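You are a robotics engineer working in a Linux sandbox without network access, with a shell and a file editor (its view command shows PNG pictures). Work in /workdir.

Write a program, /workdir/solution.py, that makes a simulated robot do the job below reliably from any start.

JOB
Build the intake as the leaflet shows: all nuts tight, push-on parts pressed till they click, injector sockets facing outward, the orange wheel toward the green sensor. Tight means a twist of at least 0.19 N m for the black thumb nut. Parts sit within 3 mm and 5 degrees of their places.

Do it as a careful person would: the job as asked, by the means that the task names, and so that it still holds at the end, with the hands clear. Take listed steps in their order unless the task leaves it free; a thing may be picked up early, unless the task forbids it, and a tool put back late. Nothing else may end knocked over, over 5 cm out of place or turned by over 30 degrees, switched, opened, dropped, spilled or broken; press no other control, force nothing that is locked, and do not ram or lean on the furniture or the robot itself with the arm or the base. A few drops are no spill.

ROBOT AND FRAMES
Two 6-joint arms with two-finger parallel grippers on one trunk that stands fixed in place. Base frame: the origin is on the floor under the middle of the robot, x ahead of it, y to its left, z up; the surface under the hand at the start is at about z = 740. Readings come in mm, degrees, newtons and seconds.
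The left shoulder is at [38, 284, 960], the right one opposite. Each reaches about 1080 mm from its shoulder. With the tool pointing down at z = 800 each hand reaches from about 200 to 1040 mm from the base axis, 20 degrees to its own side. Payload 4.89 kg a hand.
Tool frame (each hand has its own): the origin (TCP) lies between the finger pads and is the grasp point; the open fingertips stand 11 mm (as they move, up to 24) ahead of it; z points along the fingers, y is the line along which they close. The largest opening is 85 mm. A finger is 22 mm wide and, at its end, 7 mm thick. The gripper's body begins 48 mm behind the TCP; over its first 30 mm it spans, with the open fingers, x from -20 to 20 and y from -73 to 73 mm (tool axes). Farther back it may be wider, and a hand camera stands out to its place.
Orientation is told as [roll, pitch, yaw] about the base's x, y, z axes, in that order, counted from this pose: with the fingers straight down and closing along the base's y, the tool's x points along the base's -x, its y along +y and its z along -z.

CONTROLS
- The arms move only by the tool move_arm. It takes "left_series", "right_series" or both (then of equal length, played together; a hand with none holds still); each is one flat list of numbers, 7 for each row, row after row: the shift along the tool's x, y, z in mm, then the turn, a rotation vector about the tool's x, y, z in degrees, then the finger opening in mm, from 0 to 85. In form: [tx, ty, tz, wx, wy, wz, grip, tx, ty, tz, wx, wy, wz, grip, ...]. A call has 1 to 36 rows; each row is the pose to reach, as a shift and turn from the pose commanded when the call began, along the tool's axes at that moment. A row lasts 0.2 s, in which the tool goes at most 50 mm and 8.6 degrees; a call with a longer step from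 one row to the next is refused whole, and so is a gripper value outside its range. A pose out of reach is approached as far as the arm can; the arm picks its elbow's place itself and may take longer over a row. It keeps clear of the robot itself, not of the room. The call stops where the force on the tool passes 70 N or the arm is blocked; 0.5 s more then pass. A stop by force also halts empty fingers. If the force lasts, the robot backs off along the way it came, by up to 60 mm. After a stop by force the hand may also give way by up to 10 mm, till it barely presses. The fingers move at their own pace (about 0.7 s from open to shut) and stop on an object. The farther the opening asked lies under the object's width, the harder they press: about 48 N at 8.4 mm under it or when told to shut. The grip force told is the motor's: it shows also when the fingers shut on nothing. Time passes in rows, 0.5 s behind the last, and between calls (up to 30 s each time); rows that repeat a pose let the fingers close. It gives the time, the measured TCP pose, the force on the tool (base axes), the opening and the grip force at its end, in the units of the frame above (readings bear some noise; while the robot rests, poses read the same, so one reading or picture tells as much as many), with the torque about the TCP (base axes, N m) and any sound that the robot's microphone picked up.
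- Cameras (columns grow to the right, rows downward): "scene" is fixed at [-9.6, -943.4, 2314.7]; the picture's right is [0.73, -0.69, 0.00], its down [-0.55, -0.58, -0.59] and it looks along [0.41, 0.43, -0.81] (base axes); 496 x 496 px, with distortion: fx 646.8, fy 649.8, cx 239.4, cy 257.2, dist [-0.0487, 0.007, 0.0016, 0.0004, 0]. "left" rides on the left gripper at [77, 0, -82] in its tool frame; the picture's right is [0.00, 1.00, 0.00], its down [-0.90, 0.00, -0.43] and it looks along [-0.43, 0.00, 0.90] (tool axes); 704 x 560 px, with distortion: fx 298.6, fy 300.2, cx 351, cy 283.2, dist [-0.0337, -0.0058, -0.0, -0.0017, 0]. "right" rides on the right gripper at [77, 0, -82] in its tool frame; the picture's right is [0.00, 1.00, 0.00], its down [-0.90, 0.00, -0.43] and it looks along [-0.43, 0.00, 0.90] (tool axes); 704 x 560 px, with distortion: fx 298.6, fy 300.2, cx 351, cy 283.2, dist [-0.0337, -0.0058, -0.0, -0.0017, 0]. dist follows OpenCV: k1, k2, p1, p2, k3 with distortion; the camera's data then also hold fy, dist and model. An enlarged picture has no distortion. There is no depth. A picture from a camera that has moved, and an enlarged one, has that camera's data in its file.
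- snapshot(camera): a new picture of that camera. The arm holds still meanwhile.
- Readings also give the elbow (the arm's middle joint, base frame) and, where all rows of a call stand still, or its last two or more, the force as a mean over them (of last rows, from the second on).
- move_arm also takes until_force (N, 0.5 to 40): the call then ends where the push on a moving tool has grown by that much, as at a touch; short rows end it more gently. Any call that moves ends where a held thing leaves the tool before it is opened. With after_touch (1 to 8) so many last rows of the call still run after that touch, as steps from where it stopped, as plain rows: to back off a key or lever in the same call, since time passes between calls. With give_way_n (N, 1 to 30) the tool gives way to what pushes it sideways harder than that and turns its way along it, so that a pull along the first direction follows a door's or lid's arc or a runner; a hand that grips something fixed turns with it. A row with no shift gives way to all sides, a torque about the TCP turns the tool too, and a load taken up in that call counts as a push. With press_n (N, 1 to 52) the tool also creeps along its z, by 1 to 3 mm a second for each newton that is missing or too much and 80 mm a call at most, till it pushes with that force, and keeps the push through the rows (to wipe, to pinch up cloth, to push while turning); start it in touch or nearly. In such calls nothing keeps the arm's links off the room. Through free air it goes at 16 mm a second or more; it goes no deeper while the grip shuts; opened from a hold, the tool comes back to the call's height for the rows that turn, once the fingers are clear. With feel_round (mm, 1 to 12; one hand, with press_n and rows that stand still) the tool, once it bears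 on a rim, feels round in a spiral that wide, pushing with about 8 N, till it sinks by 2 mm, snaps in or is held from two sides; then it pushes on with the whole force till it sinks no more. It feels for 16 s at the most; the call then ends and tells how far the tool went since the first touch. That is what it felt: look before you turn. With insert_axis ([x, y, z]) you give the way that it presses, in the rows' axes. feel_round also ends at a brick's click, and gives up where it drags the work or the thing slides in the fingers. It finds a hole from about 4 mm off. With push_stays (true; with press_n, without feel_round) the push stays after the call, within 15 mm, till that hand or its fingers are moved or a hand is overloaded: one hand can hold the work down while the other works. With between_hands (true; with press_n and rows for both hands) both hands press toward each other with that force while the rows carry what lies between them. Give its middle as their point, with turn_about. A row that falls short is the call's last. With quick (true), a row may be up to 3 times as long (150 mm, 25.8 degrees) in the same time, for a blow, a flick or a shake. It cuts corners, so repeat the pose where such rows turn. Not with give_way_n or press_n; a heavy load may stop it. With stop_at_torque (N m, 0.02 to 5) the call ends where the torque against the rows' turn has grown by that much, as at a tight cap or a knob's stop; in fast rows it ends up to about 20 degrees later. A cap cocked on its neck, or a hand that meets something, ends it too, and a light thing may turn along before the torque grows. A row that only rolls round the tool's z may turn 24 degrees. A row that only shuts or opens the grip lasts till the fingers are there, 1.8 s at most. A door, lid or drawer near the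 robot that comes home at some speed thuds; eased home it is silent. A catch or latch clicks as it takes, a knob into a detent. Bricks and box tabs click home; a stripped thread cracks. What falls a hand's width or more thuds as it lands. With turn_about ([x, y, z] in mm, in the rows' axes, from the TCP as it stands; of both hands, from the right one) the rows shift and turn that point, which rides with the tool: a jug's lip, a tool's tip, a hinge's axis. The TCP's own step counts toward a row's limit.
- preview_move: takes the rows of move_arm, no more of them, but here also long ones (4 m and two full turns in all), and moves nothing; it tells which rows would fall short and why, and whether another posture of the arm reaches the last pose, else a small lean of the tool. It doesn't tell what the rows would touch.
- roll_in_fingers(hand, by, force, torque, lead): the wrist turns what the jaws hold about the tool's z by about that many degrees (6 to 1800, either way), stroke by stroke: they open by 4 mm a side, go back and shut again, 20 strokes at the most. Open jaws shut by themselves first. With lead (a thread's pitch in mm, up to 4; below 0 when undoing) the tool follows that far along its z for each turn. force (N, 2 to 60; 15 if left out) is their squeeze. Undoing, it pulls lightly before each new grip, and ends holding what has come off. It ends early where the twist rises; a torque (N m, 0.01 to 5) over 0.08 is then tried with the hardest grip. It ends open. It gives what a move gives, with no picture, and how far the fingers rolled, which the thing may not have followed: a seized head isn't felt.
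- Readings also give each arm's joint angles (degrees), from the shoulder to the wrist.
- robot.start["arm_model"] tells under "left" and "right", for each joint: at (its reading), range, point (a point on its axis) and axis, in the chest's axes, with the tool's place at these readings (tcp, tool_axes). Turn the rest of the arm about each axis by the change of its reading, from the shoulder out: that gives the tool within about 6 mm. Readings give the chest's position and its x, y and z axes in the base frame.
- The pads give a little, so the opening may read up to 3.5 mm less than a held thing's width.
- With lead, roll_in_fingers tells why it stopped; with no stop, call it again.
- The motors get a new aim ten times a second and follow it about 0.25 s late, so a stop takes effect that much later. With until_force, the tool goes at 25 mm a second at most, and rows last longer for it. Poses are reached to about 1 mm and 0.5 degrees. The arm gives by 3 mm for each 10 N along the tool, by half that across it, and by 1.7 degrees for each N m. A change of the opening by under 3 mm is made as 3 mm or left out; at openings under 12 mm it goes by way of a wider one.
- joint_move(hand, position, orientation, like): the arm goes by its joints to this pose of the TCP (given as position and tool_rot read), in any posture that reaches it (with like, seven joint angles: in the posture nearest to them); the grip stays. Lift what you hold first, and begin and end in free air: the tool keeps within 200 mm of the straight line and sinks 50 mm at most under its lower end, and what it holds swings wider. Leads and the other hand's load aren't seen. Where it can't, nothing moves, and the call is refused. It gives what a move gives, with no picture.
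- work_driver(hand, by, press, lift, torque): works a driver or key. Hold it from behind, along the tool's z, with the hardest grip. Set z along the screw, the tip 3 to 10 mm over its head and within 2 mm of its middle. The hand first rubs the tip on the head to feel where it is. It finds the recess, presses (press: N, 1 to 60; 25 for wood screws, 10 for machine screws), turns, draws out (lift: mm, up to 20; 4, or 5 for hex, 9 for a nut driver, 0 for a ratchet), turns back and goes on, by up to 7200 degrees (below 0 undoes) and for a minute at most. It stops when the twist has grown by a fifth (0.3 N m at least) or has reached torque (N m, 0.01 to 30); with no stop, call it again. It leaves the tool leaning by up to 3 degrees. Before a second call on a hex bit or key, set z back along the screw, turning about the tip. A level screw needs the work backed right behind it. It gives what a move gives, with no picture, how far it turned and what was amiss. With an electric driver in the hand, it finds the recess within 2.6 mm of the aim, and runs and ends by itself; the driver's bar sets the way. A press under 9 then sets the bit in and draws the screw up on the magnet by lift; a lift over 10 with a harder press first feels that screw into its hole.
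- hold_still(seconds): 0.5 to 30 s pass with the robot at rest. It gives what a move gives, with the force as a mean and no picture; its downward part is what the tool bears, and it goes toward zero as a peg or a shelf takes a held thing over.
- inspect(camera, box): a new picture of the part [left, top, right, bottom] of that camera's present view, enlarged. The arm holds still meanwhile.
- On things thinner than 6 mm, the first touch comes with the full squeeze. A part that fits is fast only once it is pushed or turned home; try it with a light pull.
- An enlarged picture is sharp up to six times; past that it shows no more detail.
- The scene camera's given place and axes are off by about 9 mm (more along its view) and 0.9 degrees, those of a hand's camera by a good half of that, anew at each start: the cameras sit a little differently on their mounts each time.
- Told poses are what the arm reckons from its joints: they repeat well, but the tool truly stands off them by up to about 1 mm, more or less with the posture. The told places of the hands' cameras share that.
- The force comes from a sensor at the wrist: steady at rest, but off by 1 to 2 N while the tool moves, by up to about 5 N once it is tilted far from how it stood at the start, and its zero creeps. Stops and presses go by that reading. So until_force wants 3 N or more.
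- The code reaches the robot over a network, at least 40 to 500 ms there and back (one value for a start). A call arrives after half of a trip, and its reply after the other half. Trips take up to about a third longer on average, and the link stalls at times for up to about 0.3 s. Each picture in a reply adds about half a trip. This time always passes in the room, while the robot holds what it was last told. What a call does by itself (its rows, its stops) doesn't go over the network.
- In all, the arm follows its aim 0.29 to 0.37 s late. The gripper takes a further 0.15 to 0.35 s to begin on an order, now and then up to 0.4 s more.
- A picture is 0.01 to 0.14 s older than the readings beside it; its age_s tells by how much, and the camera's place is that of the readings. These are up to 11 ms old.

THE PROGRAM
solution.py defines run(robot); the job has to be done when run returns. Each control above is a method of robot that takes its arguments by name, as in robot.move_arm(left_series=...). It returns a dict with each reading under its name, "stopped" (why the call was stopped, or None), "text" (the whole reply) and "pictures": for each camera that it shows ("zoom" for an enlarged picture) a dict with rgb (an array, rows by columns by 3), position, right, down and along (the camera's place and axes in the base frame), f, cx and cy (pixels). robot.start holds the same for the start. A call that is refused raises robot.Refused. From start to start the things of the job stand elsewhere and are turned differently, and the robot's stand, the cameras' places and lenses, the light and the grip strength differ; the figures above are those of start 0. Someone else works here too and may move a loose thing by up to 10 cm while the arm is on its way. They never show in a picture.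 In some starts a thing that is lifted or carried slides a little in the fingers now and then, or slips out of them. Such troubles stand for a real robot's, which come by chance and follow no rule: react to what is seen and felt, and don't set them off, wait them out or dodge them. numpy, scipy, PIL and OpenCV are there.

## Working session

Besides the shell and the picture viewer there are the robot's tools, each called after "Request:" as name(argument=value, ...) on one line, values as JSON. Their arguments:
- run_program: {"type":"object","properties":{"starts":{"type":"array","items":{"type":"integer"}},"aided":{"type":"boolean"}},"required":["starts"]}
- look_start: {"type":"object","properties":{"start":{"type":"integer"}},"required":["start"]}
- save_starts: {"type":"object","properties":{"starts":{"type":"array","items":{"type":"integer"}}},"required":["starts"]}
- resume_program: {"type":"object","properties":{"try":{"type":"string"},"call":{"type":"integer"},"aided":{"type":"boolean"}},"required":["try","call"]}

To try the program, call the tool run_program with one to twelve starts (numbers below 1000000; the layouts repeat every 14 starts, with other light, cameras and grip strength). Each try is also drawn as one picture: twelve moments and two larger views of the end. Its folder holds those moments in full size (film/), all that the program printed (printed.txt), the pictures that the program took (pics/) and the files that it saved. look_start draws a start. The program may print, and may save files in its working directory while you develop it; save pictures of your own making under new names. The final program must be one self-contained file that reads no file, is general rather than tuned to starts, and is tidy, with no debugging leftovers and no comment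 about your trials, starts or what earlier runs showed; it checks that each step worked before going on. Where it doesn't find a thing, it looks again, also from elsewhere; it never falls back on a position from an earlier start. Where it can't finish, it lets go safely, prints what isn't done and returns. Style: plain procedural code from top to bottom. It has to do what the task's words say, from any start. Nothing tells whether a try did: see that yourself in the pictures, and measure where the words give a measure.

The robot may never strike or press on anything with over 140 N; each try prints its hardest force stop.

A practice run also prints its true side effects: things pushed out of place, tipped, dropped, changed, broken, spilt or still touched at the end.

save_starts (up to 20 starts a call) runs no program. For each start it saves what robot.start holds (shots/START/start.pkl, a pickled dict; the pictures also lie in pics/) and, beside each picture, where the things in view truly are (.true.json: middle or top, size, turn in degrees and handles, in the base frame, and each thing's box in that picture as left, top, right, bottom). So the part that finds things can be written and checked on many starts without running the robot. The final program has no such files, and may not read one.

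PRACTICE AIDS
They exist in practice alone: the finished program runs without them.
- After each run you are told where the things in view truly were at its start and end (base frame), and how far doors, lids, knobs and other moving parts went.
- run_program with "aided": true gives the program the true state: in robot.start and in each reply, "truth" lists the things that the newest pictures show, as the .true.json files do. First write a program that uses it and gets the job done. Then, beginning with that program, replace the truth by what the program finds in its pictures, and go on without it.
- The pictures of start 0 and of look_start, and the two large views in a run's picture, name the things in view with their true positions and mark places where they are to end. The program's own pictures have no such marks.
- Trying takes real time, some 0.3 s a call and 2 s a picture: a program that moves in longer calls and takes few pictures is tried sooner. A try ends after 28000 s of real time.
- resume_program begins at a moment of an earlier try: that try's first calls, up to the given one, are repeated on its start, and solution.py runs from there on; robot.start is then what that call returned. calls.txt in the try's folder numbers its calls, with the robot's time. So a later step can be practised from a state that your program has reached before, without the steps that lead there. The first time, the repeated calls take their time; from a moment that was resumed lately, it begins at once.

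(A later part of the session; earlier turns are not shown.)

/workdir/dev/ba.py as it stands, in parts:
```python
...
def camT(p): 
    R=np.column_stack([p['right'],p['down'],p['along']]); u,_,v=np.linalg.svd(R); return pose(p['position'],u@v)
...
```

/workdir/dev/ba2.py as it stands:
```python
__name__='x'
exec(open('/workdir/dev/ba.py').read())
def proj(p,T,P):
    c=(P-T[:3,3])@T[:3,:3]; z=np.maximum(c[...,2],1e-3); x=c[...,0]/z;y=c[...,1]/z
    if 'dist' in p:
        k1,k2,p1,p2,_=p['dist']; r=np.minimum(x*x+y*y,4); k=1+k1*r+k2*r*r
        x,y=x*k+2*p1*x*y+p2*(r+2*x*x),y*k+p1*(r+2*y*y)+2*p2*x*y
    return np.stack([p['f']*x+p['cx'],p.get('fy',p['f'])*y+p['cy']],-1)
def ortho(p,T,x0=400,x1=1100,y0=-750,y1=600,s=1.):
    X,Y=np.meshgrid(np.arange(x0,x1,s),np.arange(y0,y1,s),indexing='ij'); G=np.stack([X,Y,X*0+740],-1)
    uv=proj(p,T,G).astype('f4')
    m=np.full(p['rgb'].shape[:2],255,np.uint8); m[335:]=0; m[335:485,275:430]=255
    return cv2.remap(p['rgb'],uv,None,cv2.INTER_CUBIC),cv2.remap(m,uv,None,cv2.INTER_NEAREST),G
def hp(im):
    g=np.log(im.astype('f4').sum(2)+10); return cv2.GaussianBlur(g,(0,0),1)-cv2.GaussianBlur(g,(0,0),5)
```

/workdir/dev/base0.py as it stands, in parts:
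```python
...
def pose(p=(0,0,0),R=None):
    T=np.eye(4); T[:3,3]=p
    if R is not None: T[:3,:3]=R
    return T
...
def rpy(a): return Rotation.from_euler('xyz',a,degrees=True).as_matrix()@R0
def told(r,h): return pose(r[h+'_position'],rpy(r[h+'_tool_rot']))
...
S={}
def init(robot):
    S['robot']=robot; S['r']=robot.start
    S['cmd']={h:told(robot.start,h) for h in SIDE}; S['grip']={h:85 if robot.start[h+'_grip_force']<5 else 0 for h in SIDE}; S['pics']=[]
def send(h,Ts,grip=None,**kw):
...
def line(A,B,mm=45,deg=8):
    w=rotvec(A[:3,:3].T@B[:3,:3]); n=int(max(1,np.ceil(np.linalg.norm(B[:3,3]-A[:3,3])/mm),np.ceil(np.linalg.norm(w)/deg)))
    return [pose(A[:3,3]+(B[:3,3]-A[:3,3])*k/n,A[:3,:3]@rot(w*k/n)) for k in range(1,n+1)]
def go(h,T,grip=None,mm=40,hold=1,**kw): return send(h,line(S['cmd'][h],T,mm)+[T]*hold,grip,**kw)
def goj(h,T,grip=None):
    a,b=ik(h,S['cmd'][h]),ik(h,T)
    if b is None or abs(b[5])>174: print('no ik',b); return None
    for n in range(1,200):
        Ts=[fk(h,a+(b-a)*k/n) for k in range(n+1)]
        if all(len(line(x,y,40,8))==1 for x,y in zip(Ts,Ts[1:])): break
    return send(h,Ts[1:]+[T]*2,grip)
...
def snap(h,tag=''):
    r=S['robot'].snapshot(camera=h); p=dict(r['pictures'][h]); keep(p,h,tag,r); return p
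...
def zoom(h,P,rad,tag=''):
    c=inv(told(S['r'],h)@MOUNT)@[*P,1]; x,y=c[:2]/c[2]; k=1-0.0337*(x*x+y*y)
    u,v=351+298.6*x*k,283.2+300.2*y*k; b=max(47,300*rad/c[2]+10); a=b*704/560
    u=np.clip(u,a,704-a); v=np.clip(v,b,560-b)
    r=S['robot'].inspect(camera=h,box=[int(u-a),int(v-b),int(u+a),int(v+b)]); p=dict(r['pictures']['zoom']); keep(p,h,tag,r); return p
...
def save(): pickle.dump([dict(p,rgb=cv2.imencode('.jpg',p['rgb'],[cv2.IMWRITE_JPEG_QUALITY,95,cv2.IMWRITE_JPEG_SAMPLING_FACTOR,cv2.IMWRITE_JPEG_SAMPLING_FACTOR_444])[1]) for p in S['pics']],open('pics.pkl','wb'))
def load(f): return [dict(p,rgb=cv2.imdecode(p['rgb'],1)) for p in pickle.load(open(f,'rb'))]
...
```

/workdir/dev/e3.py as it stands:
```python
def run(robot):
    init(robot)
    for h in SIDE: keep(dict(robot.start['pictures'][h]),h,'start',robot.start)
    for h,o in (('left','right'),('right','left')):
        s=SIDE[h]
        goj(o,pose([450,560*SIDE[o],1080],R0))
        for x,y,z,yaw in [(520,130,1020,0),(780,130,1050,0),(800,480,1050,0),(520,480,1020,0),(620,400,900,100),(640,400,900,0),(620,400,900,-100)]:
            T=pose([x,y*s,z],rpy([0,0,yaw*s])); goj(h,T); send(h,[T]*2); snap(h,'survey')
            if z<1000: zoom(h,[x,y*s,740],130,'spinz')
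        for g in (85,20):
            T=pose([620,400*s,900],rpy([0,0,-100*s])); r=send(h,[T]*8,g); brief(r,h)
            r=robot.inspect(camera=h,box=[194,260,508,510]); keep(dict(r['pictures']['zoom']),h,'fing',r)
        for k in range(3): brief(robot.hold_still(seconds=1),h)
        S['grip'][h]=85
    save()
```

```bash
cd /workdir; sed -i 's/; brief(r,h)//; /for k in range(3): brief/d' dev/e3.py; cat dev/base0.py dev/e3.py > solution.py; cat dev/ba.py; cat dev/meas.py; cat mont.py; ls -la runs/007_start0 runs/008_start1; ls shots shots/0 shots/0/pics
```

```text
exec(open('/workdir/dev/base0.py').read())
from scipy.optimize import least_squares
def camT(p): 
    R=np.column_stack([p['right'],p['down'],p['along']]); u,_,v=np.linalg.svd(R); return pose(p['position'],u@v)
def Kof(p): return np.array([[p['f'],0,p['cx']],[0,p.get('fy',p['f']),p['cy']],[0,0,1]])
def feats(p):
    g=cv2.cvtColor(p['rgb'],cv2.COLOR_RGB2GRAY); m=np.full(g.shape,255,np.uint8)
    if 'dist' in p: m[345:]=0; m[345:495,265:440]=255
    k,d=cv2.SIFT_create(3000,contrastThreshold=0.015,enable_precise_upscale=True).detectAndCompute(g,m)
    return np.array([x.pt for x in k]),d
def rays(p,uv,x):
    K=Kof(p); D=np.array(p.get('dist',np.zeros(5)),float)
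    if len(x)>6: K[0,0]*=1+x[6]/100;K[1,1]*=1+x[7]/100;K[0,2]+=x[8];K[1,2]+=x[9];D[0]+=x[10]/100
    n=cv2.undistortPoints(uv.reshape(-1,1,2),K,D).reshape(-1,2); T=camT(p)@pose(x[:3],rot(x[3:6]))
    d=np.c_[n,np.ones(len(n))]@T[:3,:3].T
    return T[:3,3],d/np.linalg.norm(d,axis=1)[:,None]
def matches(P):
    F=[feats(p) for p in P]; M=[]
    for i in range(len(P)):
        for j in range(i):
            m=[a for a,b in cv2.BFMatcher().knnMatch(F[i][1],F[j][1],k=2) if a.distance<0.72*b.distance]
            if len(m)>10: M.append((i,j,F[i][0][[a.queryIdx for a in m]],F[j][0][[a.trainIdx for a in m]]))
    return M
def res(x,P,M):
    out=[]
    for i,j,a,b in M:
        o1,d1=rays(P[i],a,x);o2,d2=rays(P[j],b,x); t=unit(o2-o1)
        e=np.cross(d1,d2)@t; out.append(300*e/np.sqrt((np.cross(d1,t)**2).sum(1)+(np.cross(d2,t)**2).sum(1)))
    return np.concatenate(out)
def calib(P,n=6):
    M=matches(P); x=np.zeros(n)
    for s in (3,1,.3): x=least_squares(res,x,args=(P,M),loss='cauchy',f_scale=s).x
    r=res(x,P,M); print(len(r),np.round(x,2),np.median(abs(r)),np.median(abs(res(x*0,P,M))))
    return x
if __name__=='__main__':
    A=pickle.load(open('runs/005_start0/pics.pkl','rb'))
    for h in SIDE:
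        P=[p for p in A if p['hand']==h and p['tag']=='cal']
        calib(P);calib(P,11);calib(P[:5]);calib(P[4:]);calib(P[::2]);calib(P[1::2])
exec(open('/workdir/dev/cal3.py').read())
A=load('/workdir/runs/007_start0/pics.pkl')
CAL={'right':np.array([-.2,-3.78,-6.7,.15,-.3,.045]),'left':np.array([.17,-1.15,9.5,-.11,-.31,-.37])}
for p in A: x=CAL[p['hand']]; p['T']=camT(p)@pose(x[:3],rot(x[3:]))
def plane_view(p,O,ex,ey,xr,yr,s,grid=10,gam=.65):
    X,Y=np.meshgrid(np.arange(xr[0],xr[1],1/s),np.arange(yr[1],yr[0],-1/s)); G=np.array(O)+X[...,None]*np.array(ex)+Y[...,None]*np.array(ey)
    im=cv2.remap(p['rgb'],proj(p,p['T'],G).astype('f4'),None,cv2.INTER_CUBIC)[...,::-1]
    im=np.ascontiguousarray((255*(im/255.)**gam).astype('u1'))
    if grid:
        ov=im.copy()
        for x in range(int(np.ceil(xr[0]/grid))*grid,int(xr[1]),grid): u=int(round((x-xr[0])*s)); cv2.line(ov,(u,0),(u,len(im)),(255,80,0),1); cv2.putText(im,str(x),(u+1,12),0,.4,(0,0,255))
        for y in range(int(np.ceil(yr[0]/grid))*grid,int(yr[1]),grid): v=int(round((yr[1]-y)*s)); cv2.line(ov,(0,v),(im.shape[1],v),(255,80,0),1); cv2.putText(im,str(y),(0,v-1),0,.4,(0,0,255))
        im=cv2.addWeighted(im,.7,ov,.3,0)
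    return im
def face_view(p,P,rad,px=380,grid=0):
    d=unit(np.array(P)-p['T'][:3,3]); ex=unit(np.cross(d,[0,0,1])); ey=np.cross(ex,d)
    im=plane_view(p,P,ex,ey,(-rad,rad),(-rad,rad),px/2/rad,grid)[:px,:px].copy()
    cv2.putText(im,'%s el%d'%(p.get('i',''),np.degrees(np.arcsin(-d[2]))),(5,px-6),0,.5,(0,0,255)); return im
for i,p in enumerate(A): p['i']=i
def sheet(ims,n,f='/workdir/v/a.png'):
    h=max(i.shape[0] for i in ims); w=max(i.shape[1] for i in ims)
    ims=[np.pad(i,((0,h-i.shape[0]),(0,w-i.shape[1]),(0,0))) for i in ims]; ims+=[ims[0]*0]*(-len(ims)%n)
    cv2.imwrite(f,np.vstack([np.hstack(ims[k:k+n]) for k in range(0,len(ims),n)]))
exec(open('/workdir/dev/e2.py').read().split('def at')[0])
import pickle,numpy as np,cv2
ims=[]
for i in range(14):
    s=pickle.load(open(f'shots/{i}/start.pkl','rb'))
    im=s['pictures']['scene']['rgb'].copy()
    cv2.putText(im,str(i),(5,30),0,1,(255,0,0),2)
    ims.append(im)
    print(i,s['left_position'],s['right_position'],s['left_tool_rot'],s['right_tool_rot'],s['chest position'],s['pictures']['scene']['position'],s['pictures']['left']['f'],s['pictures']['right']['f'], im.shape)
ims+= [ims[0]*0]*2
M=np.vstack([np.hstack(ims[r*4:r*4+4]) for r in range(4)])
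cv2.imwrite('v/scenes.png',M[:,:,::-1])
runs/007_start0:
total 13628
drwxr-xr-x  4 agent agent     4096 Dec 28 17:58 .
drwxr-xr-x 14 agent agent     4096 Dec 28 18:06 ..
-rw-r--r--  1 agent agent     3317 Jan  1  1970 calls.txt
drwxr-xr-x  2 agent agent     4096 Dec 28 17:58 film
-rw-r--r--  1 agent agent  1167555 Jan  1  1970 film.png
drwxr-xr-x  2 agent agent    12288 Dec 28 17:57 pics
-rw-r--r--  1 agent agent 12742768 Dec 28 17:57 pics.pkl
-rw-r--r--  1 agent agent        0 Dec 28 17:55 printed.txt
-rw-r--r--  1 agent agent     7320 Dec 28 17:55 solution.py

runs/008_start1:
total 3836
drwxr-xr-x  4 agent agent    4096 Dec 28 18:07 .
drwxr-xr-x 14 agent agent    4096 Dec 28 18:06 ..
-rw-r--r--  1 agent agent    1205 Jan  1  1970 calls.txt
drwxr-xr-x  2 agent agent    4096 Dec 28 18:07 film
-rw-r--r--  1 agent agent 1105236 Jan  1  1970 film.png
drwxr-xr-x  2 agent agent    4096 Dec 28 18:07 pics
-rw-r--r--  1 agent agent 2788706 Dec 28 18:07 pics.pkl
-rw-r--r--  1 agent agent    1020 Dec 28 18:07 printed.txt
-rw-r--r--  1 agent agent    5413 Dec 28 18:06 solution.py
shots:
0
1
10
11
12
13
14
15
2
27
28
3
4
5
6
7
8
9

shots/0:
pics
start.pkl

shots/0/pics:
000_left.json
000_left.png
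000_left.true.json
000_right.json
000_right.png
000_right.true.json
000_scene.json
000_scene.png
000_scene.true.json
```

Request:
run_program(starts=[0,8,9,10,11,12,13])

```text
start 0: the program ran to its end; ended at 81 s after 58 calls; force stops 0; side effects: none; picture: runs/009_start0/film.png
truly, at the start (base frame, mm): red fuel rail middle [731.0, 72.0, 754.0], turned 174.0 degrees; carbon plenum cover middle [572.0, -169.0, 769.0], turned -86.0 degrees; short silver trumpet middle [592.0, -531.0, 758.0], turned -136.0 degrees; long blue trumpet middle [890.0, -217.0, 767.0], turned 80.0 degrees; long blue trumpet middle [785.0, -599.0, 767.0], turned 171.0 degrees; short silver trumpet middle [729.0, -381.0, 758.0], turned 158.0 degrees; fuel injector middle [807.0, 349.0, 748.0], turned 69.0 degrees; fuel injector middle [626.0, 191.0, 748.0], turned -109.0 degrees; fuel injector middle [948.0, 189.0, 748.0], turned -108.0 degrees; fuel injector middle [665.0, -113.0, 750.0], turned 148.0 degrees; black thumb nut middle [535.0, 140.0, 747.0], turned -81.0 degrees; black thumb nut middle [723.0, 295.0, 747.0], turned -29.0 degrees; black thumb nut middle [795.0, 252.0, 747.0], turned 17.0 degrees; black thumb nut middle [600.0, 318.0, 747.0], turned -80.0 degrees; grey pressure sensor middle [588.0, -404.0, 750.0], turned -29.0 degrees; green temperature sensor middle [736.0, -658.0, 749.0], turned 163.0 degrees
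truly, at the end (base frame, mm): red fuel rail middle [731.0, 72.0, 754.0], turned 174.0 degrees; carbon plenum cover middle [572.0, -169.0, 769.0], turned -86.0 degrees; short silver trumpet middle [592.0, -531.0, 758.0], turned -136.0 degrees; long blue trumpet middle [890.0, -217.0, 767.0], turned 80.0 degrees; long blue trumpet middle [785.0, -599.0, 767.0], turned 171.0 degrees; short silver trumpet middle [729.0, -381.0, 758.0], turned 158.0 degrees; fuel injector middle [807.0, 349.0, 748.0], turned 69.0 degrees; fuel injector middle [626.0, 191.0, 748.0], turned -109.0 degrees; fuel injector middle [948.0, 189.0, 748.0], turned -108.0 degrees; fuel injector middle [665.0, -113.0, 750.0], turned 148.0 degrees; black thumb nut middle [535.0, 140.0, 747.0], turned -81.0 degrees; black thumb nut middle [723.0, 295.0, 747.0], turned -29.0 degrees; black thumb nut middle [795.0, 252.0, 747.0], turned 17.0 degrees; black thumb nut middle [600.0, 318.0, 747.0], turned -80.0 degrees; grey pressure sensor middle [588.0, -404.0, 750.0], turned -29.0 degrees; green temperature sensor middle [736.0, -658.0, 749.0], turned 163.0 degrees

start 8: the program ran to its end; ended at 101 s after 58 calls; force stops 0; side effects: none; picture: runs/009_start8/film.png
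truly, at the start (base frame, mm): red fuel rail middle [645.0, 131.0, 754.0], turned 180.0 degrees; carbon plenum cover middle [572.0, -117.0, 769.0], turned -81.0 degrees; short silver trumpet middle [666.0, -564.0, 758.0], turned 20.0 degrees; long blue trumpet middle [905.0, -494.0, 767.0], turned -113.0 degrees; long blue trumpet middle [863.0, -261.0, 767.0], turned -84.0 degrees; short silver trumpet middle [491.0, -354.0, 758.0], turned -103.0 degrees; fuel injector middle [680.0, 400.0, 748.0], turned 128.0 degrees; fuel injector middle [842.0, 249.0, 748.0], turned 10.0 degrees; fuel injector middle [502.0, 228.0, 748.0], turned 85.0 degrees; fuel injector middle [848.0, 95.0, 748.0], turned -39.0 degrees; black thumb nut middle [730.0, 328.0, 747.0], turned -90.0 degrees; black thumb nut middle [585.0, 358.0, 747.0], turned 142.0 degrees; black thumb nut middle [841.0, 188.0, 747.0], turned -113.0 degrees; black thumb nut middle [574.0, 198.0, 747.0], turned 80.0 degrees; grey pressure sensor middle [921.0, -343.0, 750.0], turned -74.0 degrees; green temperature sensor middle [602.0, -497.0, 749.0], turned -112.0 degrees
truly, at the end (base frame, mm): red fuel rail middle [645.0, 131.0, 754.0], turned 180.0 degrees; carbon plenum cover middle [572.0, -117.0, 769.0], turned -81.0 degrees; short silver trumpet middle [666.0, -564.0, 758.0], turned 20.0 degrees; long blue trumpet middle [905.0, -494.0, 767.0], turned -113.0 degrees; long blue trumpet middle [863.0, -261.0, 767.0], turned -84.0 degrees; short silver trumpet middle [491.0, -354.0, 758.0], turned -103.0 degrees; fuel injector middle [680.0, 400.0, 748.0], turned 128.0 degrees; fuel injector middle [842.0, 249.0, 748.0], turned 10.0 degrees; fuel injector middle [502.0, 228.0, 748.0], turned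 85.0 degrees; fuel injector middle [848.0, 95.0, 748.0], turned -39.0 degrees; black thumb nut middle [730.0, 328.0, 747.0], turned -90.0 degrees; black thumb nut middle [585.0, 358.0, 747.0], turned 142.0 degrees; black thumb nut middle [841.0, 188.0, 747.0], turned -113.0 degrees; black thumb nut middle [574.0, 198.0, 747.0], turned 80.0 degrees; grey pressure sensor middle [921.0, -343.0, 750.0], turned -74.0 degrees; green temperature sensor middle [602.0, -497.0, 749.0], turned -112.0 degrees

start 9: the program ran to its end; ended at 93 s after 58 calls; force stops 0; side effects: none; picture: runs/009_start9/film.png
truly, at the start (base frame, mm): red fuel rail middle [1012.0, 448.0, 754.0], turned 61.0 degrees; carbon plenum cover middle [662.0, -3.0, 769.0], turned -92.0 degrees; short silver trumpet middle [870.0, -354.0, 758.0], turned 85.0 degrees; long blue trumpet middle [925.0, -171.0, 767.0], turned -55.0 degrees; long blue trumpet middle [806.0, -257.0, 767.0], turned 75.0 degrees; short silver trumpet middle [960.0, -386.0, 758.0], turned -4.0 degrees; fuel injector middle [575.0, 293.0, 748.0], turned 42.0 degrees; fuel injector middle [733.0, 503.0, 748.0], turned -159.0 degrees; fuel injector middle [791.0, 235.0, 750.0], turned 33.0 degrees; fuel injector middle [626.0, 528.0, 748.0], turned -23.0 degrees; black thumb nut middle [699.0, 413.0, 747.0], turned -97.0 degrees; black thumb nut middle [799.0, 294.0, 747.0], turned 96.0 degrees; black thumb nut middle [725.0, 272.0, 747.0], turned -167.0 degrees; black thumb nut middle [853.0, 446.0, 747.0], turned 111.0 degrees; grey pressure sensor middle [761.0, -503.0, 750.0], turned -100.0 degrees; green temperature sensor middle [583.0, -233.0, 749.0], turned 57.0 degrees
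truly, at the end (base frame, mm): red fuel rail middle [1012.0, 448.0, 754.0], turned 61.0 degrees; carbon plenum cover middle [662.0, -3.0, 769.0], turned -92.0 degrees; short silver trumpet middle [870.0, -354.0, 758.0], turned 85.0 degrees; long blue trumpet middle [925.0, -171.0, 767.0], turned -55.0 degrees; long blue trumpet middle [806.0, -257.0, 767.0], turned 75.0 degrees; short silver trumpet middle [960.0, -386.0, 758.0], turned -4.0 degrees; fuel injector middle [575.0, 293.0, 748.0], turned 42.0 degrees; fuel injector middle [733.0, 503.0, 748.0], turned -159.0 degrees; fuel injector middle [791.0, 235.0, 750.0], turned 33.0 degrees; fuel injector middle [626.0, 528.0, 748.0], turned -23.0 degrees; black thumb nut middle [699.0, 413.0, 747.0], turned -97.0 degrees; black thumb nut middle [799.0, 294.0, 747.0], turned 96.0 degrees; black thumb nut middle [725.0, 272.0, 747.0], turned -167.0 degrees; black thumb nut middle [853.0, 446.0, 747.0], turned 111.0 degrees; grey pressure sensor middle [761.0, -503.0, 750.0], turned -100.0 degrees; green temperature sensor middle [583.0, -233.0, 749.0], turned 57.0 degrees

start 10: the program ran to its end; ended at 85 s after 58 calls; force stops 0; side effects: none; picture: runs/009_start10/film.png
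truly, at the start (base frame, mm): red fuel rail middle [700.0, 248.0, 754.0], turned 178.0 degrees; carbon plenum cover middle [669.0, -57.0, 769.0], turned -91.0 degrees; short silver trumpet middle [950.0, -24.0, 758.0], turned 126.0 degrees; long blue trumpet middle [1007.0, -300.0, 767.0], turned 52.0 degrees; long blue trumpet middle [757.0, -334.0, 767.0], turned 157.0 degrees; short silver trumpet middle [961.0, -170.0, 758.0], turned -92.0 degrees; fuel injector middle [906.0, 226.0, 748.0], turned 122.0 degrees; fuel injector middle [669.0, 175.0, 748.0], turned 20.0 degrees; fuel injector middle [986.0, 296.0, 748.0], turned 95.0 degrees; fuel injector middle [650.0, 319.0, 748.0], turned -51.0 degrees; black thumb nut middle [785.0, 427.0, 747.0], turned 133.0 degrees; black thumb nut middle [636.0, 400.0, 747.0], turned -81.0 degrees; black thumb nut middle [898.0, 374.0, 747.0], turned 24.0 degrees; black thumb nut middle [709.0, 443.0, 747.0], turned -179.0 degrees; grey pressure sensor middle [801.0, -407.0, 750.0], turned -72.0 degrees; green temperature sensor middle [929.0, -288.0, 749.0], turned 166.0 degrees
truly, at the end (base frame, mm): red fuel rail middle [700.0, 248.0, 754.0], turned 178.0 degrees; carbon plenum cover middle [669.0, -57.0, 769.0], turned -91.0 degrees; short silver trumpet middle [950.0, -24.0, 758.0], turned 126.0 degrees; long blue trumpet middle [1007.0, -300.0, 767.0], turned 52.0 degrees; long blue trumpet middle [757.0, -334.0, 767.0], turned 157.0 degrees; short silver trumpet middle [961.0, -170.0, 758.0], turned -92.0 degrees; fuel injector middle [906.0, 226.0, 748.0], turned 122.0 degrees; fuel injector middle [669.0, 175.0, 748.0], turned 20.0 degrees; fuel injector middle [986.0, 296.0, 748.0], turned 95.0 degrees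; fuel injector middle [650.0, 319.0, 748.0], turned -51.0 degrees; black thumb nut middle [785.0, 427.0, 747.0], turned 133.0 degrees; black thumb nut middle [636.0, 400.0, 747.0], turned -81.0 degrees; black thumb nut middle [898.0, 374.0, 747.0], turned 24.0 degrees; black thumb nut middle [709.0, 443.0, 747.0], turned -179.0 degrees; grey pressure sensor middle [801.0, -407.0, 750.0], turned -72.0 degrees; green temperature sensor middle [929.0, -288.0, 749.0], turned 166.0 degrees

start 11: the program ran to its end; ended at 95 s after 58 calls; force stops 0; side effects: none; picture: runs/009_start11/film.png
truly, at the start (base frame, mm): red fuel rail middle [605.0, 293.0, 754.0], turned -178.0 degrees; carbon plenum cover middle [429.0, 44.0, 769.0], turned -87.0 degrees; short silver trumpet middle [744.0, -63.0, 758.0], turned 179.0 degrees; long blue trumpet middle [485.0, -375.0, 767.0], turned 173.0 degrees; long blue trumpet middle [730.0, -248.0, 767.0], turned 106.0 degrees; short silver trumpet middle [786.0, -360.0, 758.0], turned 114.0 degrees; fuel injector middle [402.0, 316.0, 748.0], turned 71.0 degrees; fuel injector middle [583.0, 464.0, 748.0], turned 124.0 degrees; fuel injector middle [725.0, 142.0, 748.0], turned 178.0 degrees; fuel injector middle [689.0, 479.0, 748.0], turned 51.0 degrees; black thumb nut middle [525.0, 209.0, 747.0], turned 162.0 degrees; black thumb nut middle [391.0, 393.0, 747.0], turned 15.0 degrees; black thumb nut middle [860.0, 269.0, 747.0], turned 166.0 degrees; black thumb nut middle [500.0, 431.0, 747.0], turned 159.0 degrees; grey pressure sensor middle [517.0, 21.0, 750.0], turned -86.0 degrees; green temperature sensor middle [520.0, -89.0, 749.0], turned -33.0 degrees
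truly, at the end (base frame, mm): red fuel rail middle [605.0, 293.0, 754.0], turned -178.0 degrees; carbon plenum cover middle [429.0, 44.0, 769.0], turned -87.0 degrees; short silver trumpet middle [744.0, -63.0, 758.0], turned 179.0 degrees; long blue trumpet middle [485.0, -375.0, 767.0], turned 173.0 degrees; long blue trumpet middle [730.0, -248.0, 767.0], turned 106.0 degrees; short silver trumpet middle [786.0, -360.0, 758.0], turned 114.0 degrees; fuel injector middle [402.0, 316.0, 748.0], turned 71.0 degrees; fuel injector middle [583.0, 464.0, 748.0], turned 124.0 degrees; fuel injector middle [725.0, 142.0, 748.0], turned 178.0 degrees; fuel injector middle [689.0, 479.0, 748.0], turned 51.0 degrees; black thumb nut middle [525.0, 209.0, 747.0], turned 162.0 degrees; black thumb nut middle [391.0, 393.0, 747.0], turned 15.0 degrees; black thumb nut middle [860.0, 269.0, 747.0], turned 166.0 degrees; black thumb nut middle [500.0, 431.0, 747.0], turned 159.0 degrees; grey pressure sensor middle [517.0, 21.0, 750.0], turned -86.0 degrees; green temperature sensor middle [520.0, -89.0, 749.0], turned -33.0 degrees

start 12: the program ran to its end; ended at 85 s after 58 calls; force stops 0; side effects: none; picture: runs/009_start12/film.png
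truly, at the start (base frame, mm): red fuel rail middle [745.0, 148.0, 754.0], turned 5.0 degrees; carbon plenum cover middle [546.0, -70.0, 769.0], turned -90.0 degrees; short silver trumpet middle [872.0, -316.0, 758.0], turned -88.0 degrees; long blue trumpet middle [832.0, -109.0, 767.0], turned -161.0 degrees; long blue trumpet middle [719.0, -411.0, 767.0], turned 174.0 degrees; short silver trumpet middle [662.0, -487.0, 758.0], turned 120.0 degrees; fuel injector middle [463.0, 152.0, 748.0], turned 52.0 degrees; fuel injector middle [539.0, 176.0, 748.0], turned 167.0 degrees; fuel injector middle [666.0, 424.0, 748.0], turned -142.0 degrees; fuel injector middle [540.0, 295.0, 748.0], turned -138.0 degrees; black thumb nut middle [542.0, 238.0, 747.0], turned -51.0 degrees; black thumb nut middle [769.0, 359.0, 747.0], turned -57.0 degrees; black thumb nut middle [822.0, -16.0, 747.0], turned 103.0 degrees; black thumb nut middle [534.0, 389.0, 747.0], turned 157.0 degrees; grey pressure sensor middle [492.0, -315.0, 750.0], turned -23.0 degrees; green temperature sensor middle [803.0, -495.0, 749.0], turned 98.0 degrees
truly, at the end (base frame, mm): red fuel rail middle [745.0, 148.0, 754.0], turned 5.0 degrees; carbon plenum cover middle [546.0, -70.0, 769.0], turned -90.0 degrees; short silver trumpet middle [872.0, -316.0, 758.0], turned -88.0 degrees; long blue trumpet middle [832.0, -109.0, 767.0], turned -161.0 degrees; long blue trumpet middle [719.0, -411.0, 767.0], turned 174.0 degrees; short silver trumpet middle [662.0, -487.0, 758.0], turned 120.0 degrees; fuel injector middle [463.0, 152.0, 748.0], turned 52.0 degrees; fuel injector middle [539.0, 176.0, 748.0], turned 167.0 degrees; fuel injector middle [666.0, 424.0, 748.0], turned -142.0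 degrees; fuel injector middle [540.0, 295.0, 748.0], turned -138.0 degrees; black thumb nut middle [542.0, 238.0, 747.0], turned -51.0 degrees; black thumb nut middle [769.0, 359.0, 747.0], turned -57.0 degrees; black thumb nut middle [822.0, -16.0, 747.0], turned 103.0 degrees; black thumb nut middle [534.0, 389.0, 747.0], turned 157.0 degrees; grey pressure sensor middle [492.0, -315.0, 750.0], turned -23.0 degrees; green temperature sensor middle [803.0, -495.0, 749.0], turned 98.0 degrees

start 13: the program ran to its end; ended at 94 s after 58 calls; force stops 0; side effects: none; picture: runs/009_start13/film.png
truly, at the start (base frame, mm): red fuel rail middle [731.0, -85.0, 754.0], turned 90.0 degrees; carbon plenum cover middle [627.0, -104.0, 769.0], turned -88.0 degrees; short silver trumpet middle [907.0, -344.0, 758.0], turned 4.0 degrees; long blue trumpet middle [950.0, -146.0, 767.0], turned 89.0 degrees; long blue trumpet middle [965.0, -432.0, 767.0], turned -146.0 degrees; short silver trumpet middle [702.0, -373.0, 758.0], turned -89.0 degrees; fuel injector middle [626.0, 199.0, 748.0], turned -87.0 degrees; fuel injector middle [724.0, 171.0, 748.0], turned -98.0 degrees; fuel injector middle [659.0, 259.0, 748.0], turned -126.0 degrees; fuel injector middle [955.0, 0.0, 748.0], turned -6.0 degrees; black thumb nut middle [924.0, 365.0, 747.0], turned 122.0 degrees; black thumb nut middle [705.0, 381.0, 747.0], turned 110.0 degrees; black thumb nut middle [697.0, 129.0, 747.0], turned 98.0 degrees; black thumb nut middle [652.0, 394.0, 747.0], turned 161.0 degrees; grey pressure sensor middle [938.0, -277.0, 750.0], turned -13.0 degrees; green temperature sensor middle [612.0, -452.0, 749.0], turned -89.0 degrees
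truly, at the end (base frame, mm): red fuel rail middle [731.0, -85.0, 754.0], turned 90.0 degrees; carbon plenum cover middle [627.0, -104.0, 769.0], turned -88.0 degrees; short silver trumpet middle [907.0, -344.0, 758.0], turned 4.0 degrees; long blue trumpet middle [950.0, -146.0, 767.0], turned 89.0 degrees; long blue trumpet middle [965.0, -432.0, 767.0], turned -146.0 degrees; short silver trumpet middle [702.0, -373.0, 758.0], turned -89.0 degrees; fuel injector middle [626.0, 199.0, 748.0], turned -87.0 degrees; fuel injector middle [724.0, 171.0, 748.0], turned -98.0 degrees; fuel injector middle [659.0, 259.0, 748.0], turned -126.0 degrees; fuel injector middle [955.0, 0.0, 748.0], turned -6.0 degrees; black thumb nut middle [924.0, 365.0, 747.0], turned 122.0 degrees; black thumb nut middle [705.0, 381.0, 747.0], turned 110.0 degrees; black thumb nut middle [697.0, 129.0, 747.0], turned 98.0 degrees; black thumb nut middle [652.0, 394.0, 747.0], turned 161.0 degrees; grey pressure sensor middle [938.0, -277.0, 750.0], turned -13.0 degrees; green temperature sensor middle [612.0, -452.0, 749.0], turned -89.0 degrees
```

```bash
cd /workdir; mkdir -p data; for i in 1 2 3 4 5 6 7; do cp runs/008_start$i/pics.pkl data/s$i.pkl; done; for i in 0 8 9 10 11 12 13; do cp runs/009_start$i/pics.pkl data/s$i.pkl; done; cp runs/007_start0/pics.pkl data/photo0.pkl; cat > dev/mosaic.py <<'E'
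exec(open('/workdir/dev/cal3.py').read())
import sys
ims=[]
for n in map(int,sys.argv[1:]):
    A=load(f'data/s{n}.pkl'); best=None
    for p in A:
        if p['tag']!='survey' or p['position'][2]<1050: continue
        T=camT(p); im,m,G=ortho(p,T,330,1230,-760,700,2.); d=np.linalg.norm(G[...,:2]-T[:2,3],axis=2)+1e4*(m==0)
        if best is None: best,out=d,im.copy()
        k=d<best; out[k]=im[k]; best=np.minimum(best,d)
    out=np.ascontiguousarray(out[::-1,::-1,::-1]); cv2.putText(out,str(n),(5,30),0,1,(0,0,255),2); ims.append(out)
ims+=[ims[0]*0]*(len(ims)%2)
cv2.imwrite('v/a.png',np.vstack([np.hstack(ims[k:k+2]) for k in range(0,len(ims),2)]))
E
python dev/mosaic.py 0 1 2 3 4 5
```

```text
(no output)
```

View /workdir/v/a.png

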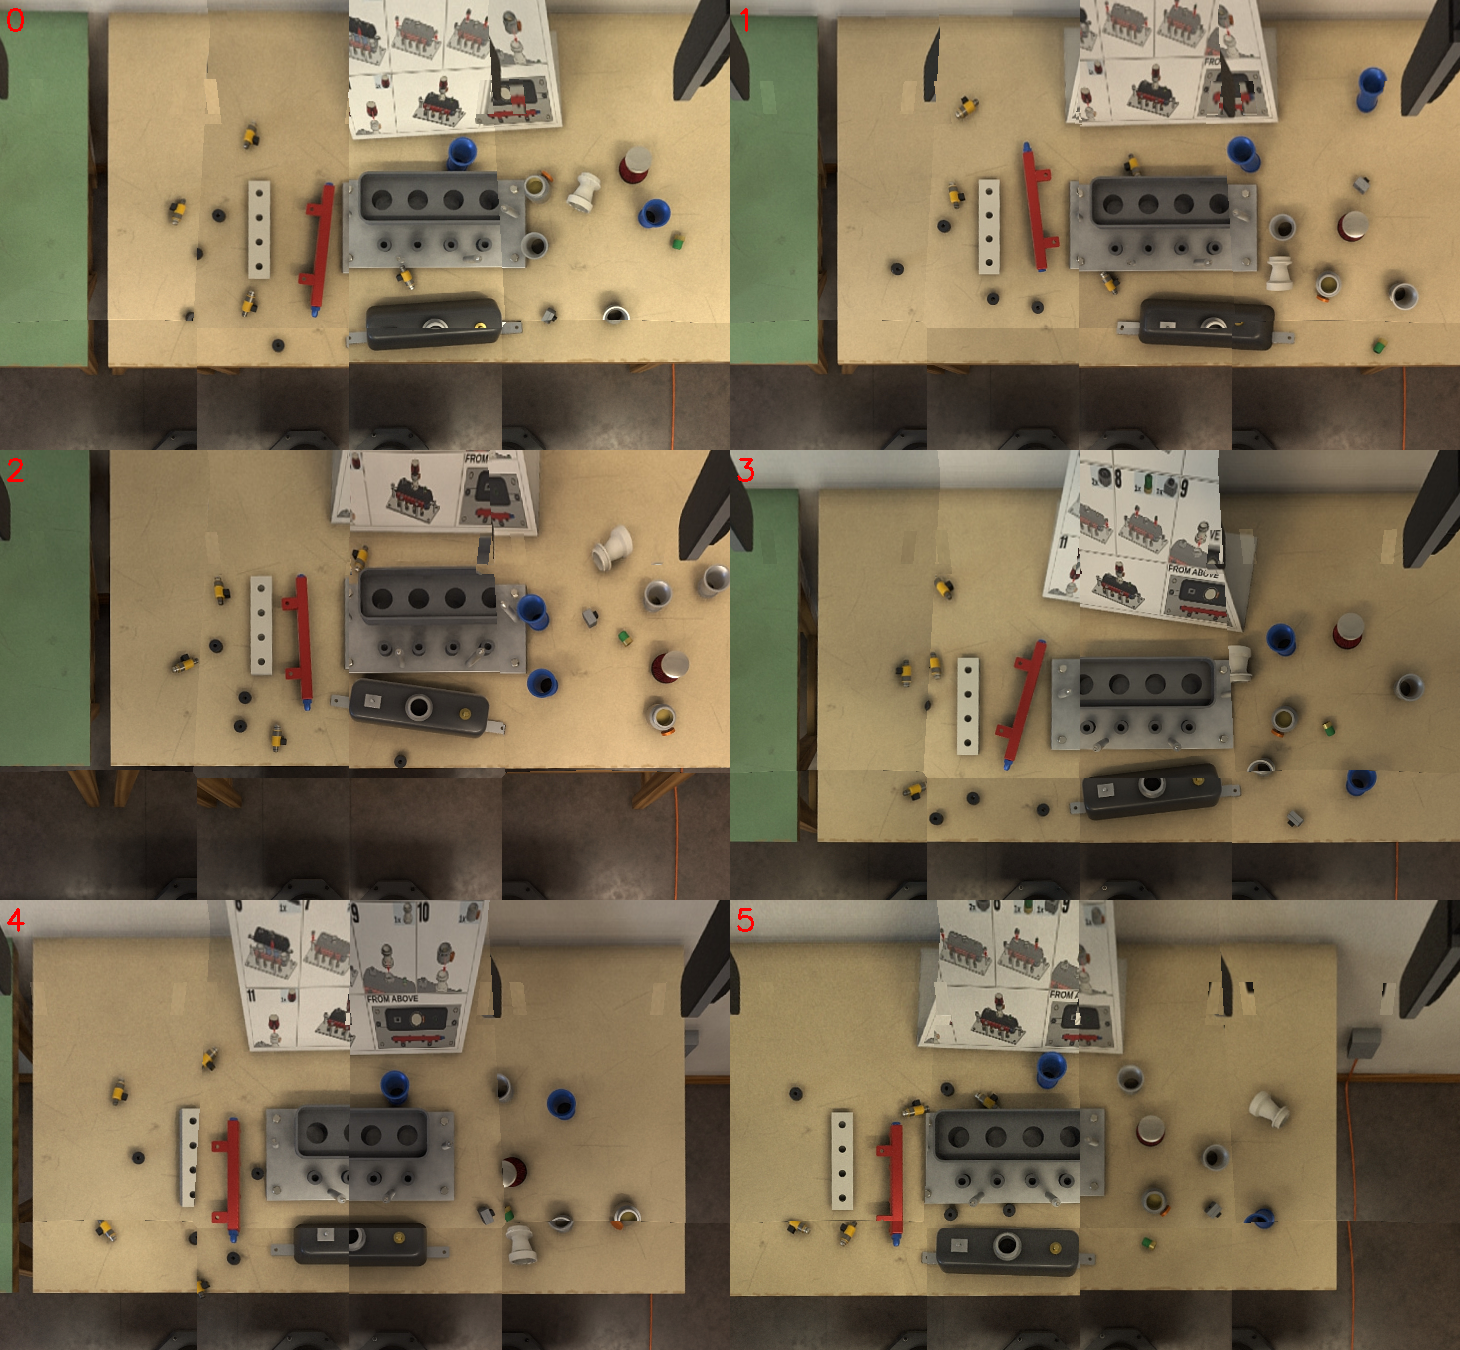

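```bash
cd /workdir; python dev/mosaic.py 6 7 8 9 10 11 12 13
```

```text
(no output)
```

View /workdir/v/a.png

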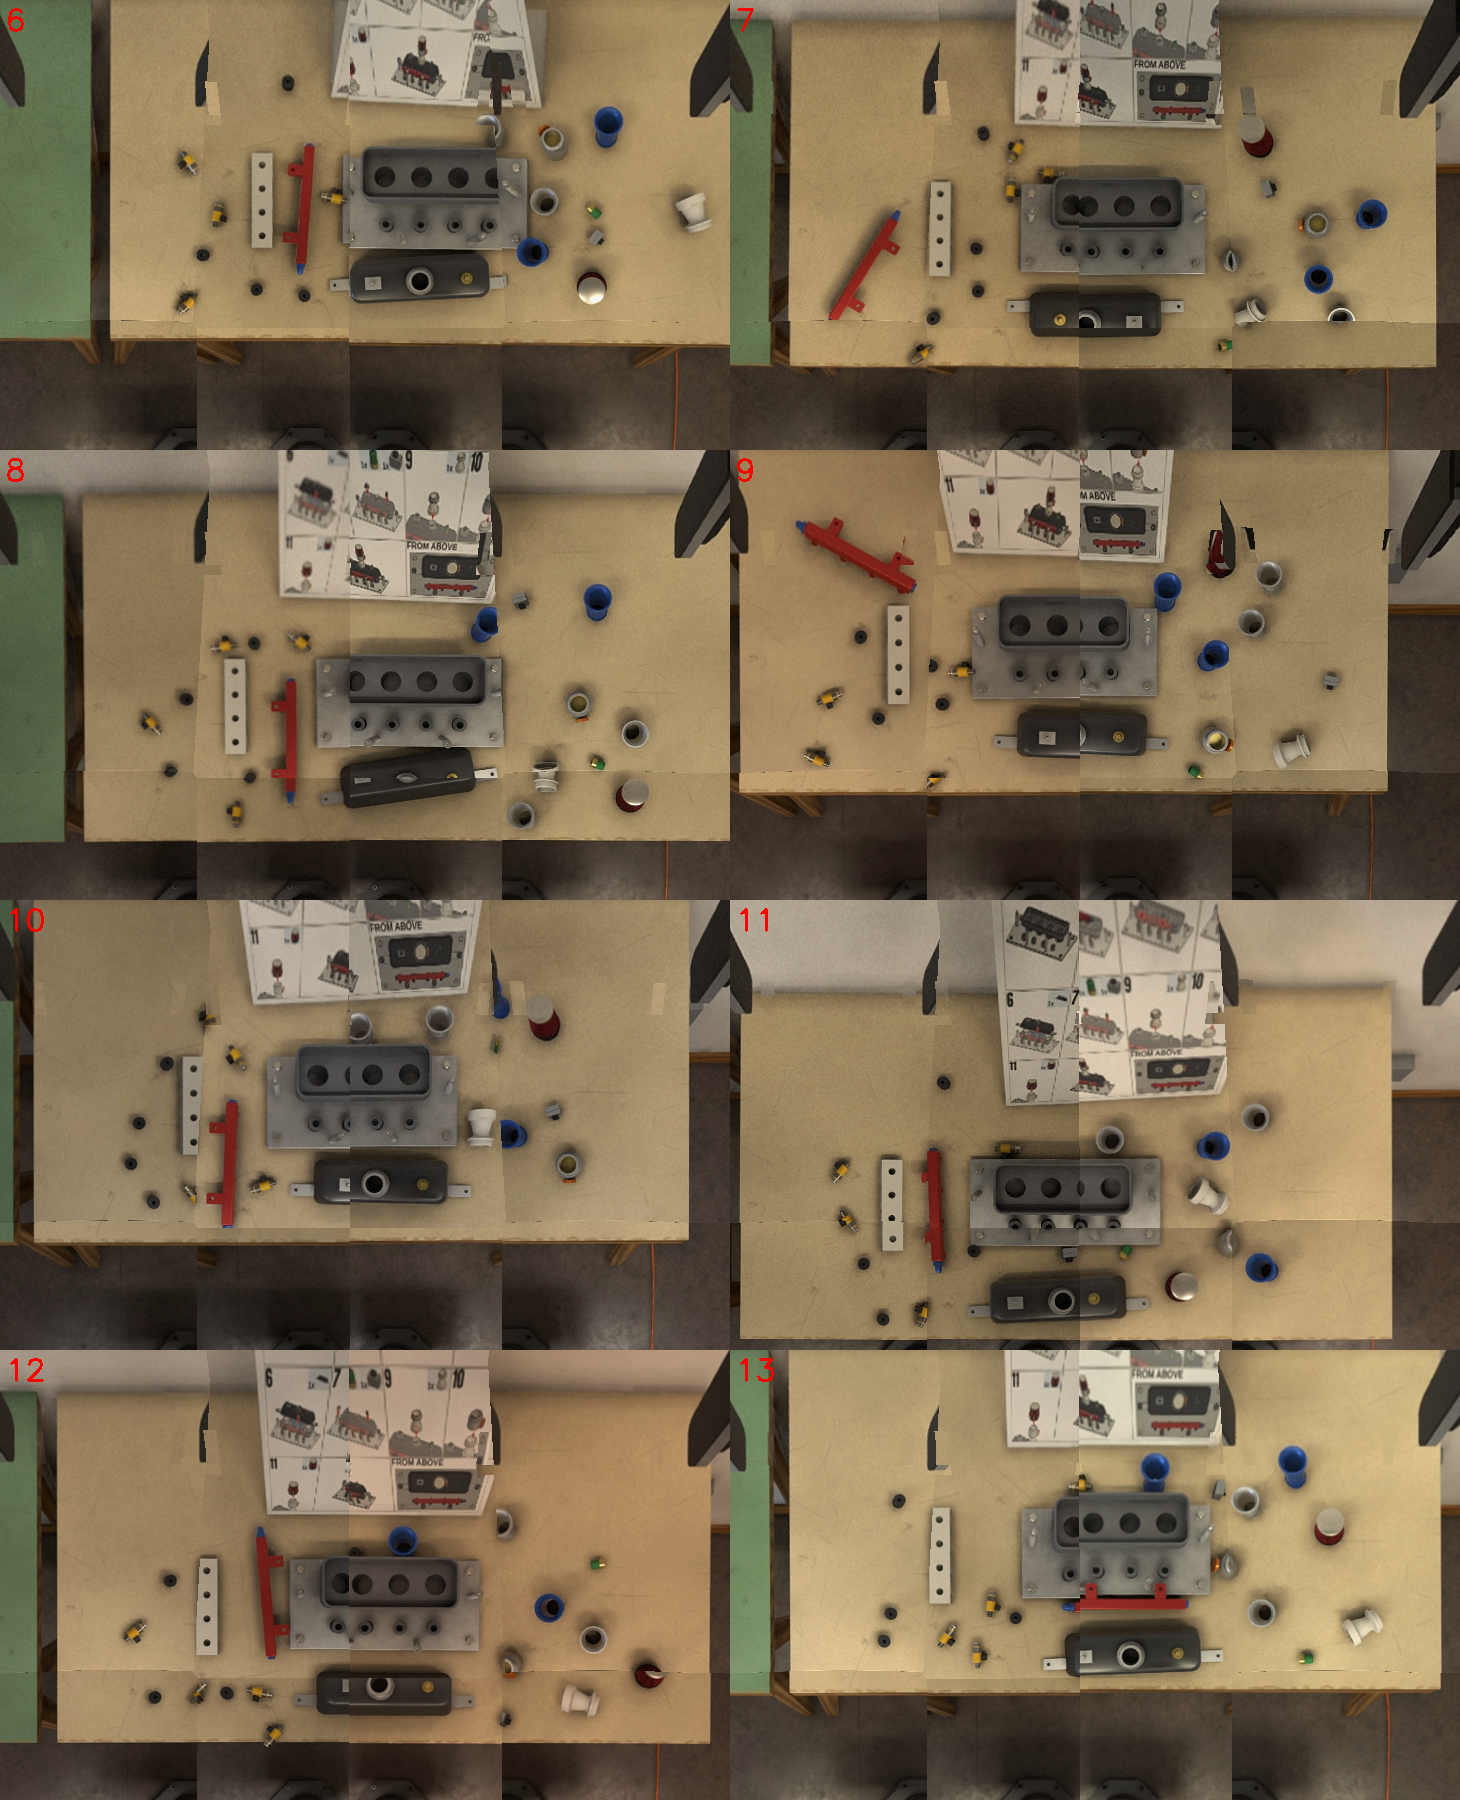

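```bash
cd /workdir; python dev/dims.py base cover rail inj nut green grey restr throt filter blue silver 2>&1 | grep med; python -c "
import pickle,numpy as np
np.set_printoptions(precision=3,suppress=True)
T=pickle.load(open('dev/Ts.pkl','rb'))
for k in ('inj','grey','green','restr'): print(k,T[k][:3].tolist().__repr__()[:0],T[k][:3].round(3).tolist())
"
```

```text
base [ 808.6 -169.5  739.9] [ 0. -0.  1.] -0.0 med 0.14
cover [ 572.6 -168.3  740.6] [-0.003 -0.001  1.   ] 3.6 med 0.09
rail [738.3  57.6 739.8] [-0.003 -0.013  1.   ] -96.1 med 0.17
inj [653.6 188.3 748.9] [-0.947  0.32  -0.003] 71.4 med 0.04
nut [600.9 317.9 740.6] [-0.002 -0.002  1.   ] 0.3 med 0.06
green [ 748.5 -661.1  750.5] [-0.954  0.292 -0.068] 23.5 med 0.05
grey [ 594.3 -393.   750.9] [-0.49  -0.872 -0.02 ] 31.6 med 0.09
restr [ 802.2 -460.4  764.8] [ 0.912 -0.41  -0.025] 178.3 med 0.06
throt [ 838.8 -380.9  740.5] [ 0.    -0.003  1.   ] 50.6 med 0.09
filter [ 879.2 -568.2  741.1] [-0.004  0.008  1.   ] 2.0 med 0.07
blue [ 785.4 -598.6  740.5] [-0.001 -0.001  1.   ] 0.7 med 0.05
silver [ 591.8 -530.9  740.7] [-0.    -0.001  1.   ] 2.0 med 0.05
inj  [[0.317, 0.041, -0.947, 653.611], [0.941, 0.113, 0.32, 188.273], [0.12, -0.993, -0.003, 748.87]]
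grey  [[0.019, 0.872, -0.49, 594.344], [0.012, -0.49, -0.872, -393.014], [-1.0, 0.011, -0.02, 750.876]]
green  [[0.082, -0.289, -0.954, 748.477], [0.036, -0.956, 0.292, -661.085], [-0.996, -0.058, -0.068, 750.527]]
restr  [[-0.027, 0.41, 0.912, 802.24], [0.001, 0.912, -0.41, -460.39], [-1.0, -0.01, -0.025, 764.76]]
```

```bash
cd /workdir; cat > dev/p0.py <<'E'
X,Y,Z=np.eye(3)
BASE=pose([808.6,-169.5,740])
LOG=open('log.txt','w')
def say(tag,r,h):
    extra={k:v for k,v in r.items() if not k.startswith(('left_','right_','chest','left j','right j')) and k not in('text','clock','truth','pictures') and v is not None}
    print(tag,r['clock'],r[h+'_position'],r[h+'_tool_rot'],'F',r[h+'_contact_force'],'M',r[h+'_moment'],'w',r[h+'_gripper_width'],r[h+'_grip_force'],extra,file=LOG,flush=True)
def full(r): print(r['text'],file=LOG,flush=True)
def sh(T,v): return pose(T[:3,3]+v,T[:3,:3])
def down(p,yaw=0): return pose(p,rpy([0,0,yaw]))
def grip(h,w,n=6): return send(h,[S['cmd'][h]]*n,w)
def pick(h,T,w,shut=0,up=120):
    goj(h,sh(T,up*Z),w); go(h,T@pose([0,0,-25])); go(h,T,mm=10,hold=2); r=grip(h,shut); say('grip',r,h); r=go(h,sh(T,up*Z),mm=25); say('lift',r,h)
def hover(h,T,up=100,gap=15): goj(h,sh(T,up*Z)); r=go(h,sh(T,gap*Z),mm=25,hold=2); say('hover',r,h)
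def push(h,mm,f,step=2,**kw):
    T=S['cmd'][h]; r=send(h,line(T,sh(T,-mm*Z),step),until_force=f,**kw); say('push%d'%f,r,h); return r
def leave(h,w,up=100): grip(h,w); T=S['cmd'][h]; go(h,T@pose([0,0,-40]),mm=20); go(h,sh(S['cmd'][h],up*Z))
E
cat > dev/p1.py <<'E'
def run(robot):
    init(robot); h='right'
    goj('left',down([450,500,1050]))
    pick(h,down([591.8,-530.9,784]),70); snap(h,'held')
    T=down([808.6,-265.5,740+38.5+44]); say('target',{**S['r'],'right_position':T[:3,3]},h)
    hover(h,T); snap(h,'hover'); full(push(h,25,5)); full(push(h,15,15)); full(push(h,20,35)); say('still',robot.hold_still(seconds=.5),h); snap(h,'in'); leave(h,62); snap(h,'left')
    pick(h,down([785.4,-598.6,740+54+4]),70)
    T=down([808.6+2.5,-201.5,740+38.5+58]); say('target',{**S['r'],'right_position':T[:3,3]},h)
    hover(h,T); push(h,25,5); r=send(h,[S['cmd'][h]]*5,press_n=40,feel_round=5); say('feel',r,h); full(r); snap(h,'in'); leave(h,62); snap(h,'left')
    goj(h,down([500,-500,1050]))
    h='left'
    pick(h,down([600.9,317.9,740+4+23]),40); snap(h,'held'); zoom(h,S['cmd'][h][:3,3]-15*Z,30,'held')
    T=down([702.6,-105.5,740+92.6+27]); say('target',{**S['r'],'left_position':T[:3,3]},h)
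    hover(h,T,gap=8); zoom(h,S['cmd'][h][:3,3]-15*Z,30,'hover'); push(h,20,5); zoom(h,S['cmd'][h][:3,3]-15*Z,30,'on')
    for k in range(3):
        r=robot.roll_in_fingers(hand=h,by=1800,lead=1.0,torque=0.3); S['r']=r; S['cmd'][h]=told(r,h); say('roll',r,h); full(r); zoom(h,S['cmd'][h][:3,3]-15*Z,30,'rolled')
    leave(h,40); snap(h,'left')
    save()
E
cat dev/base0.py dev/p0.py dev/p1.py > solution.py
```

```text
(no output)
```

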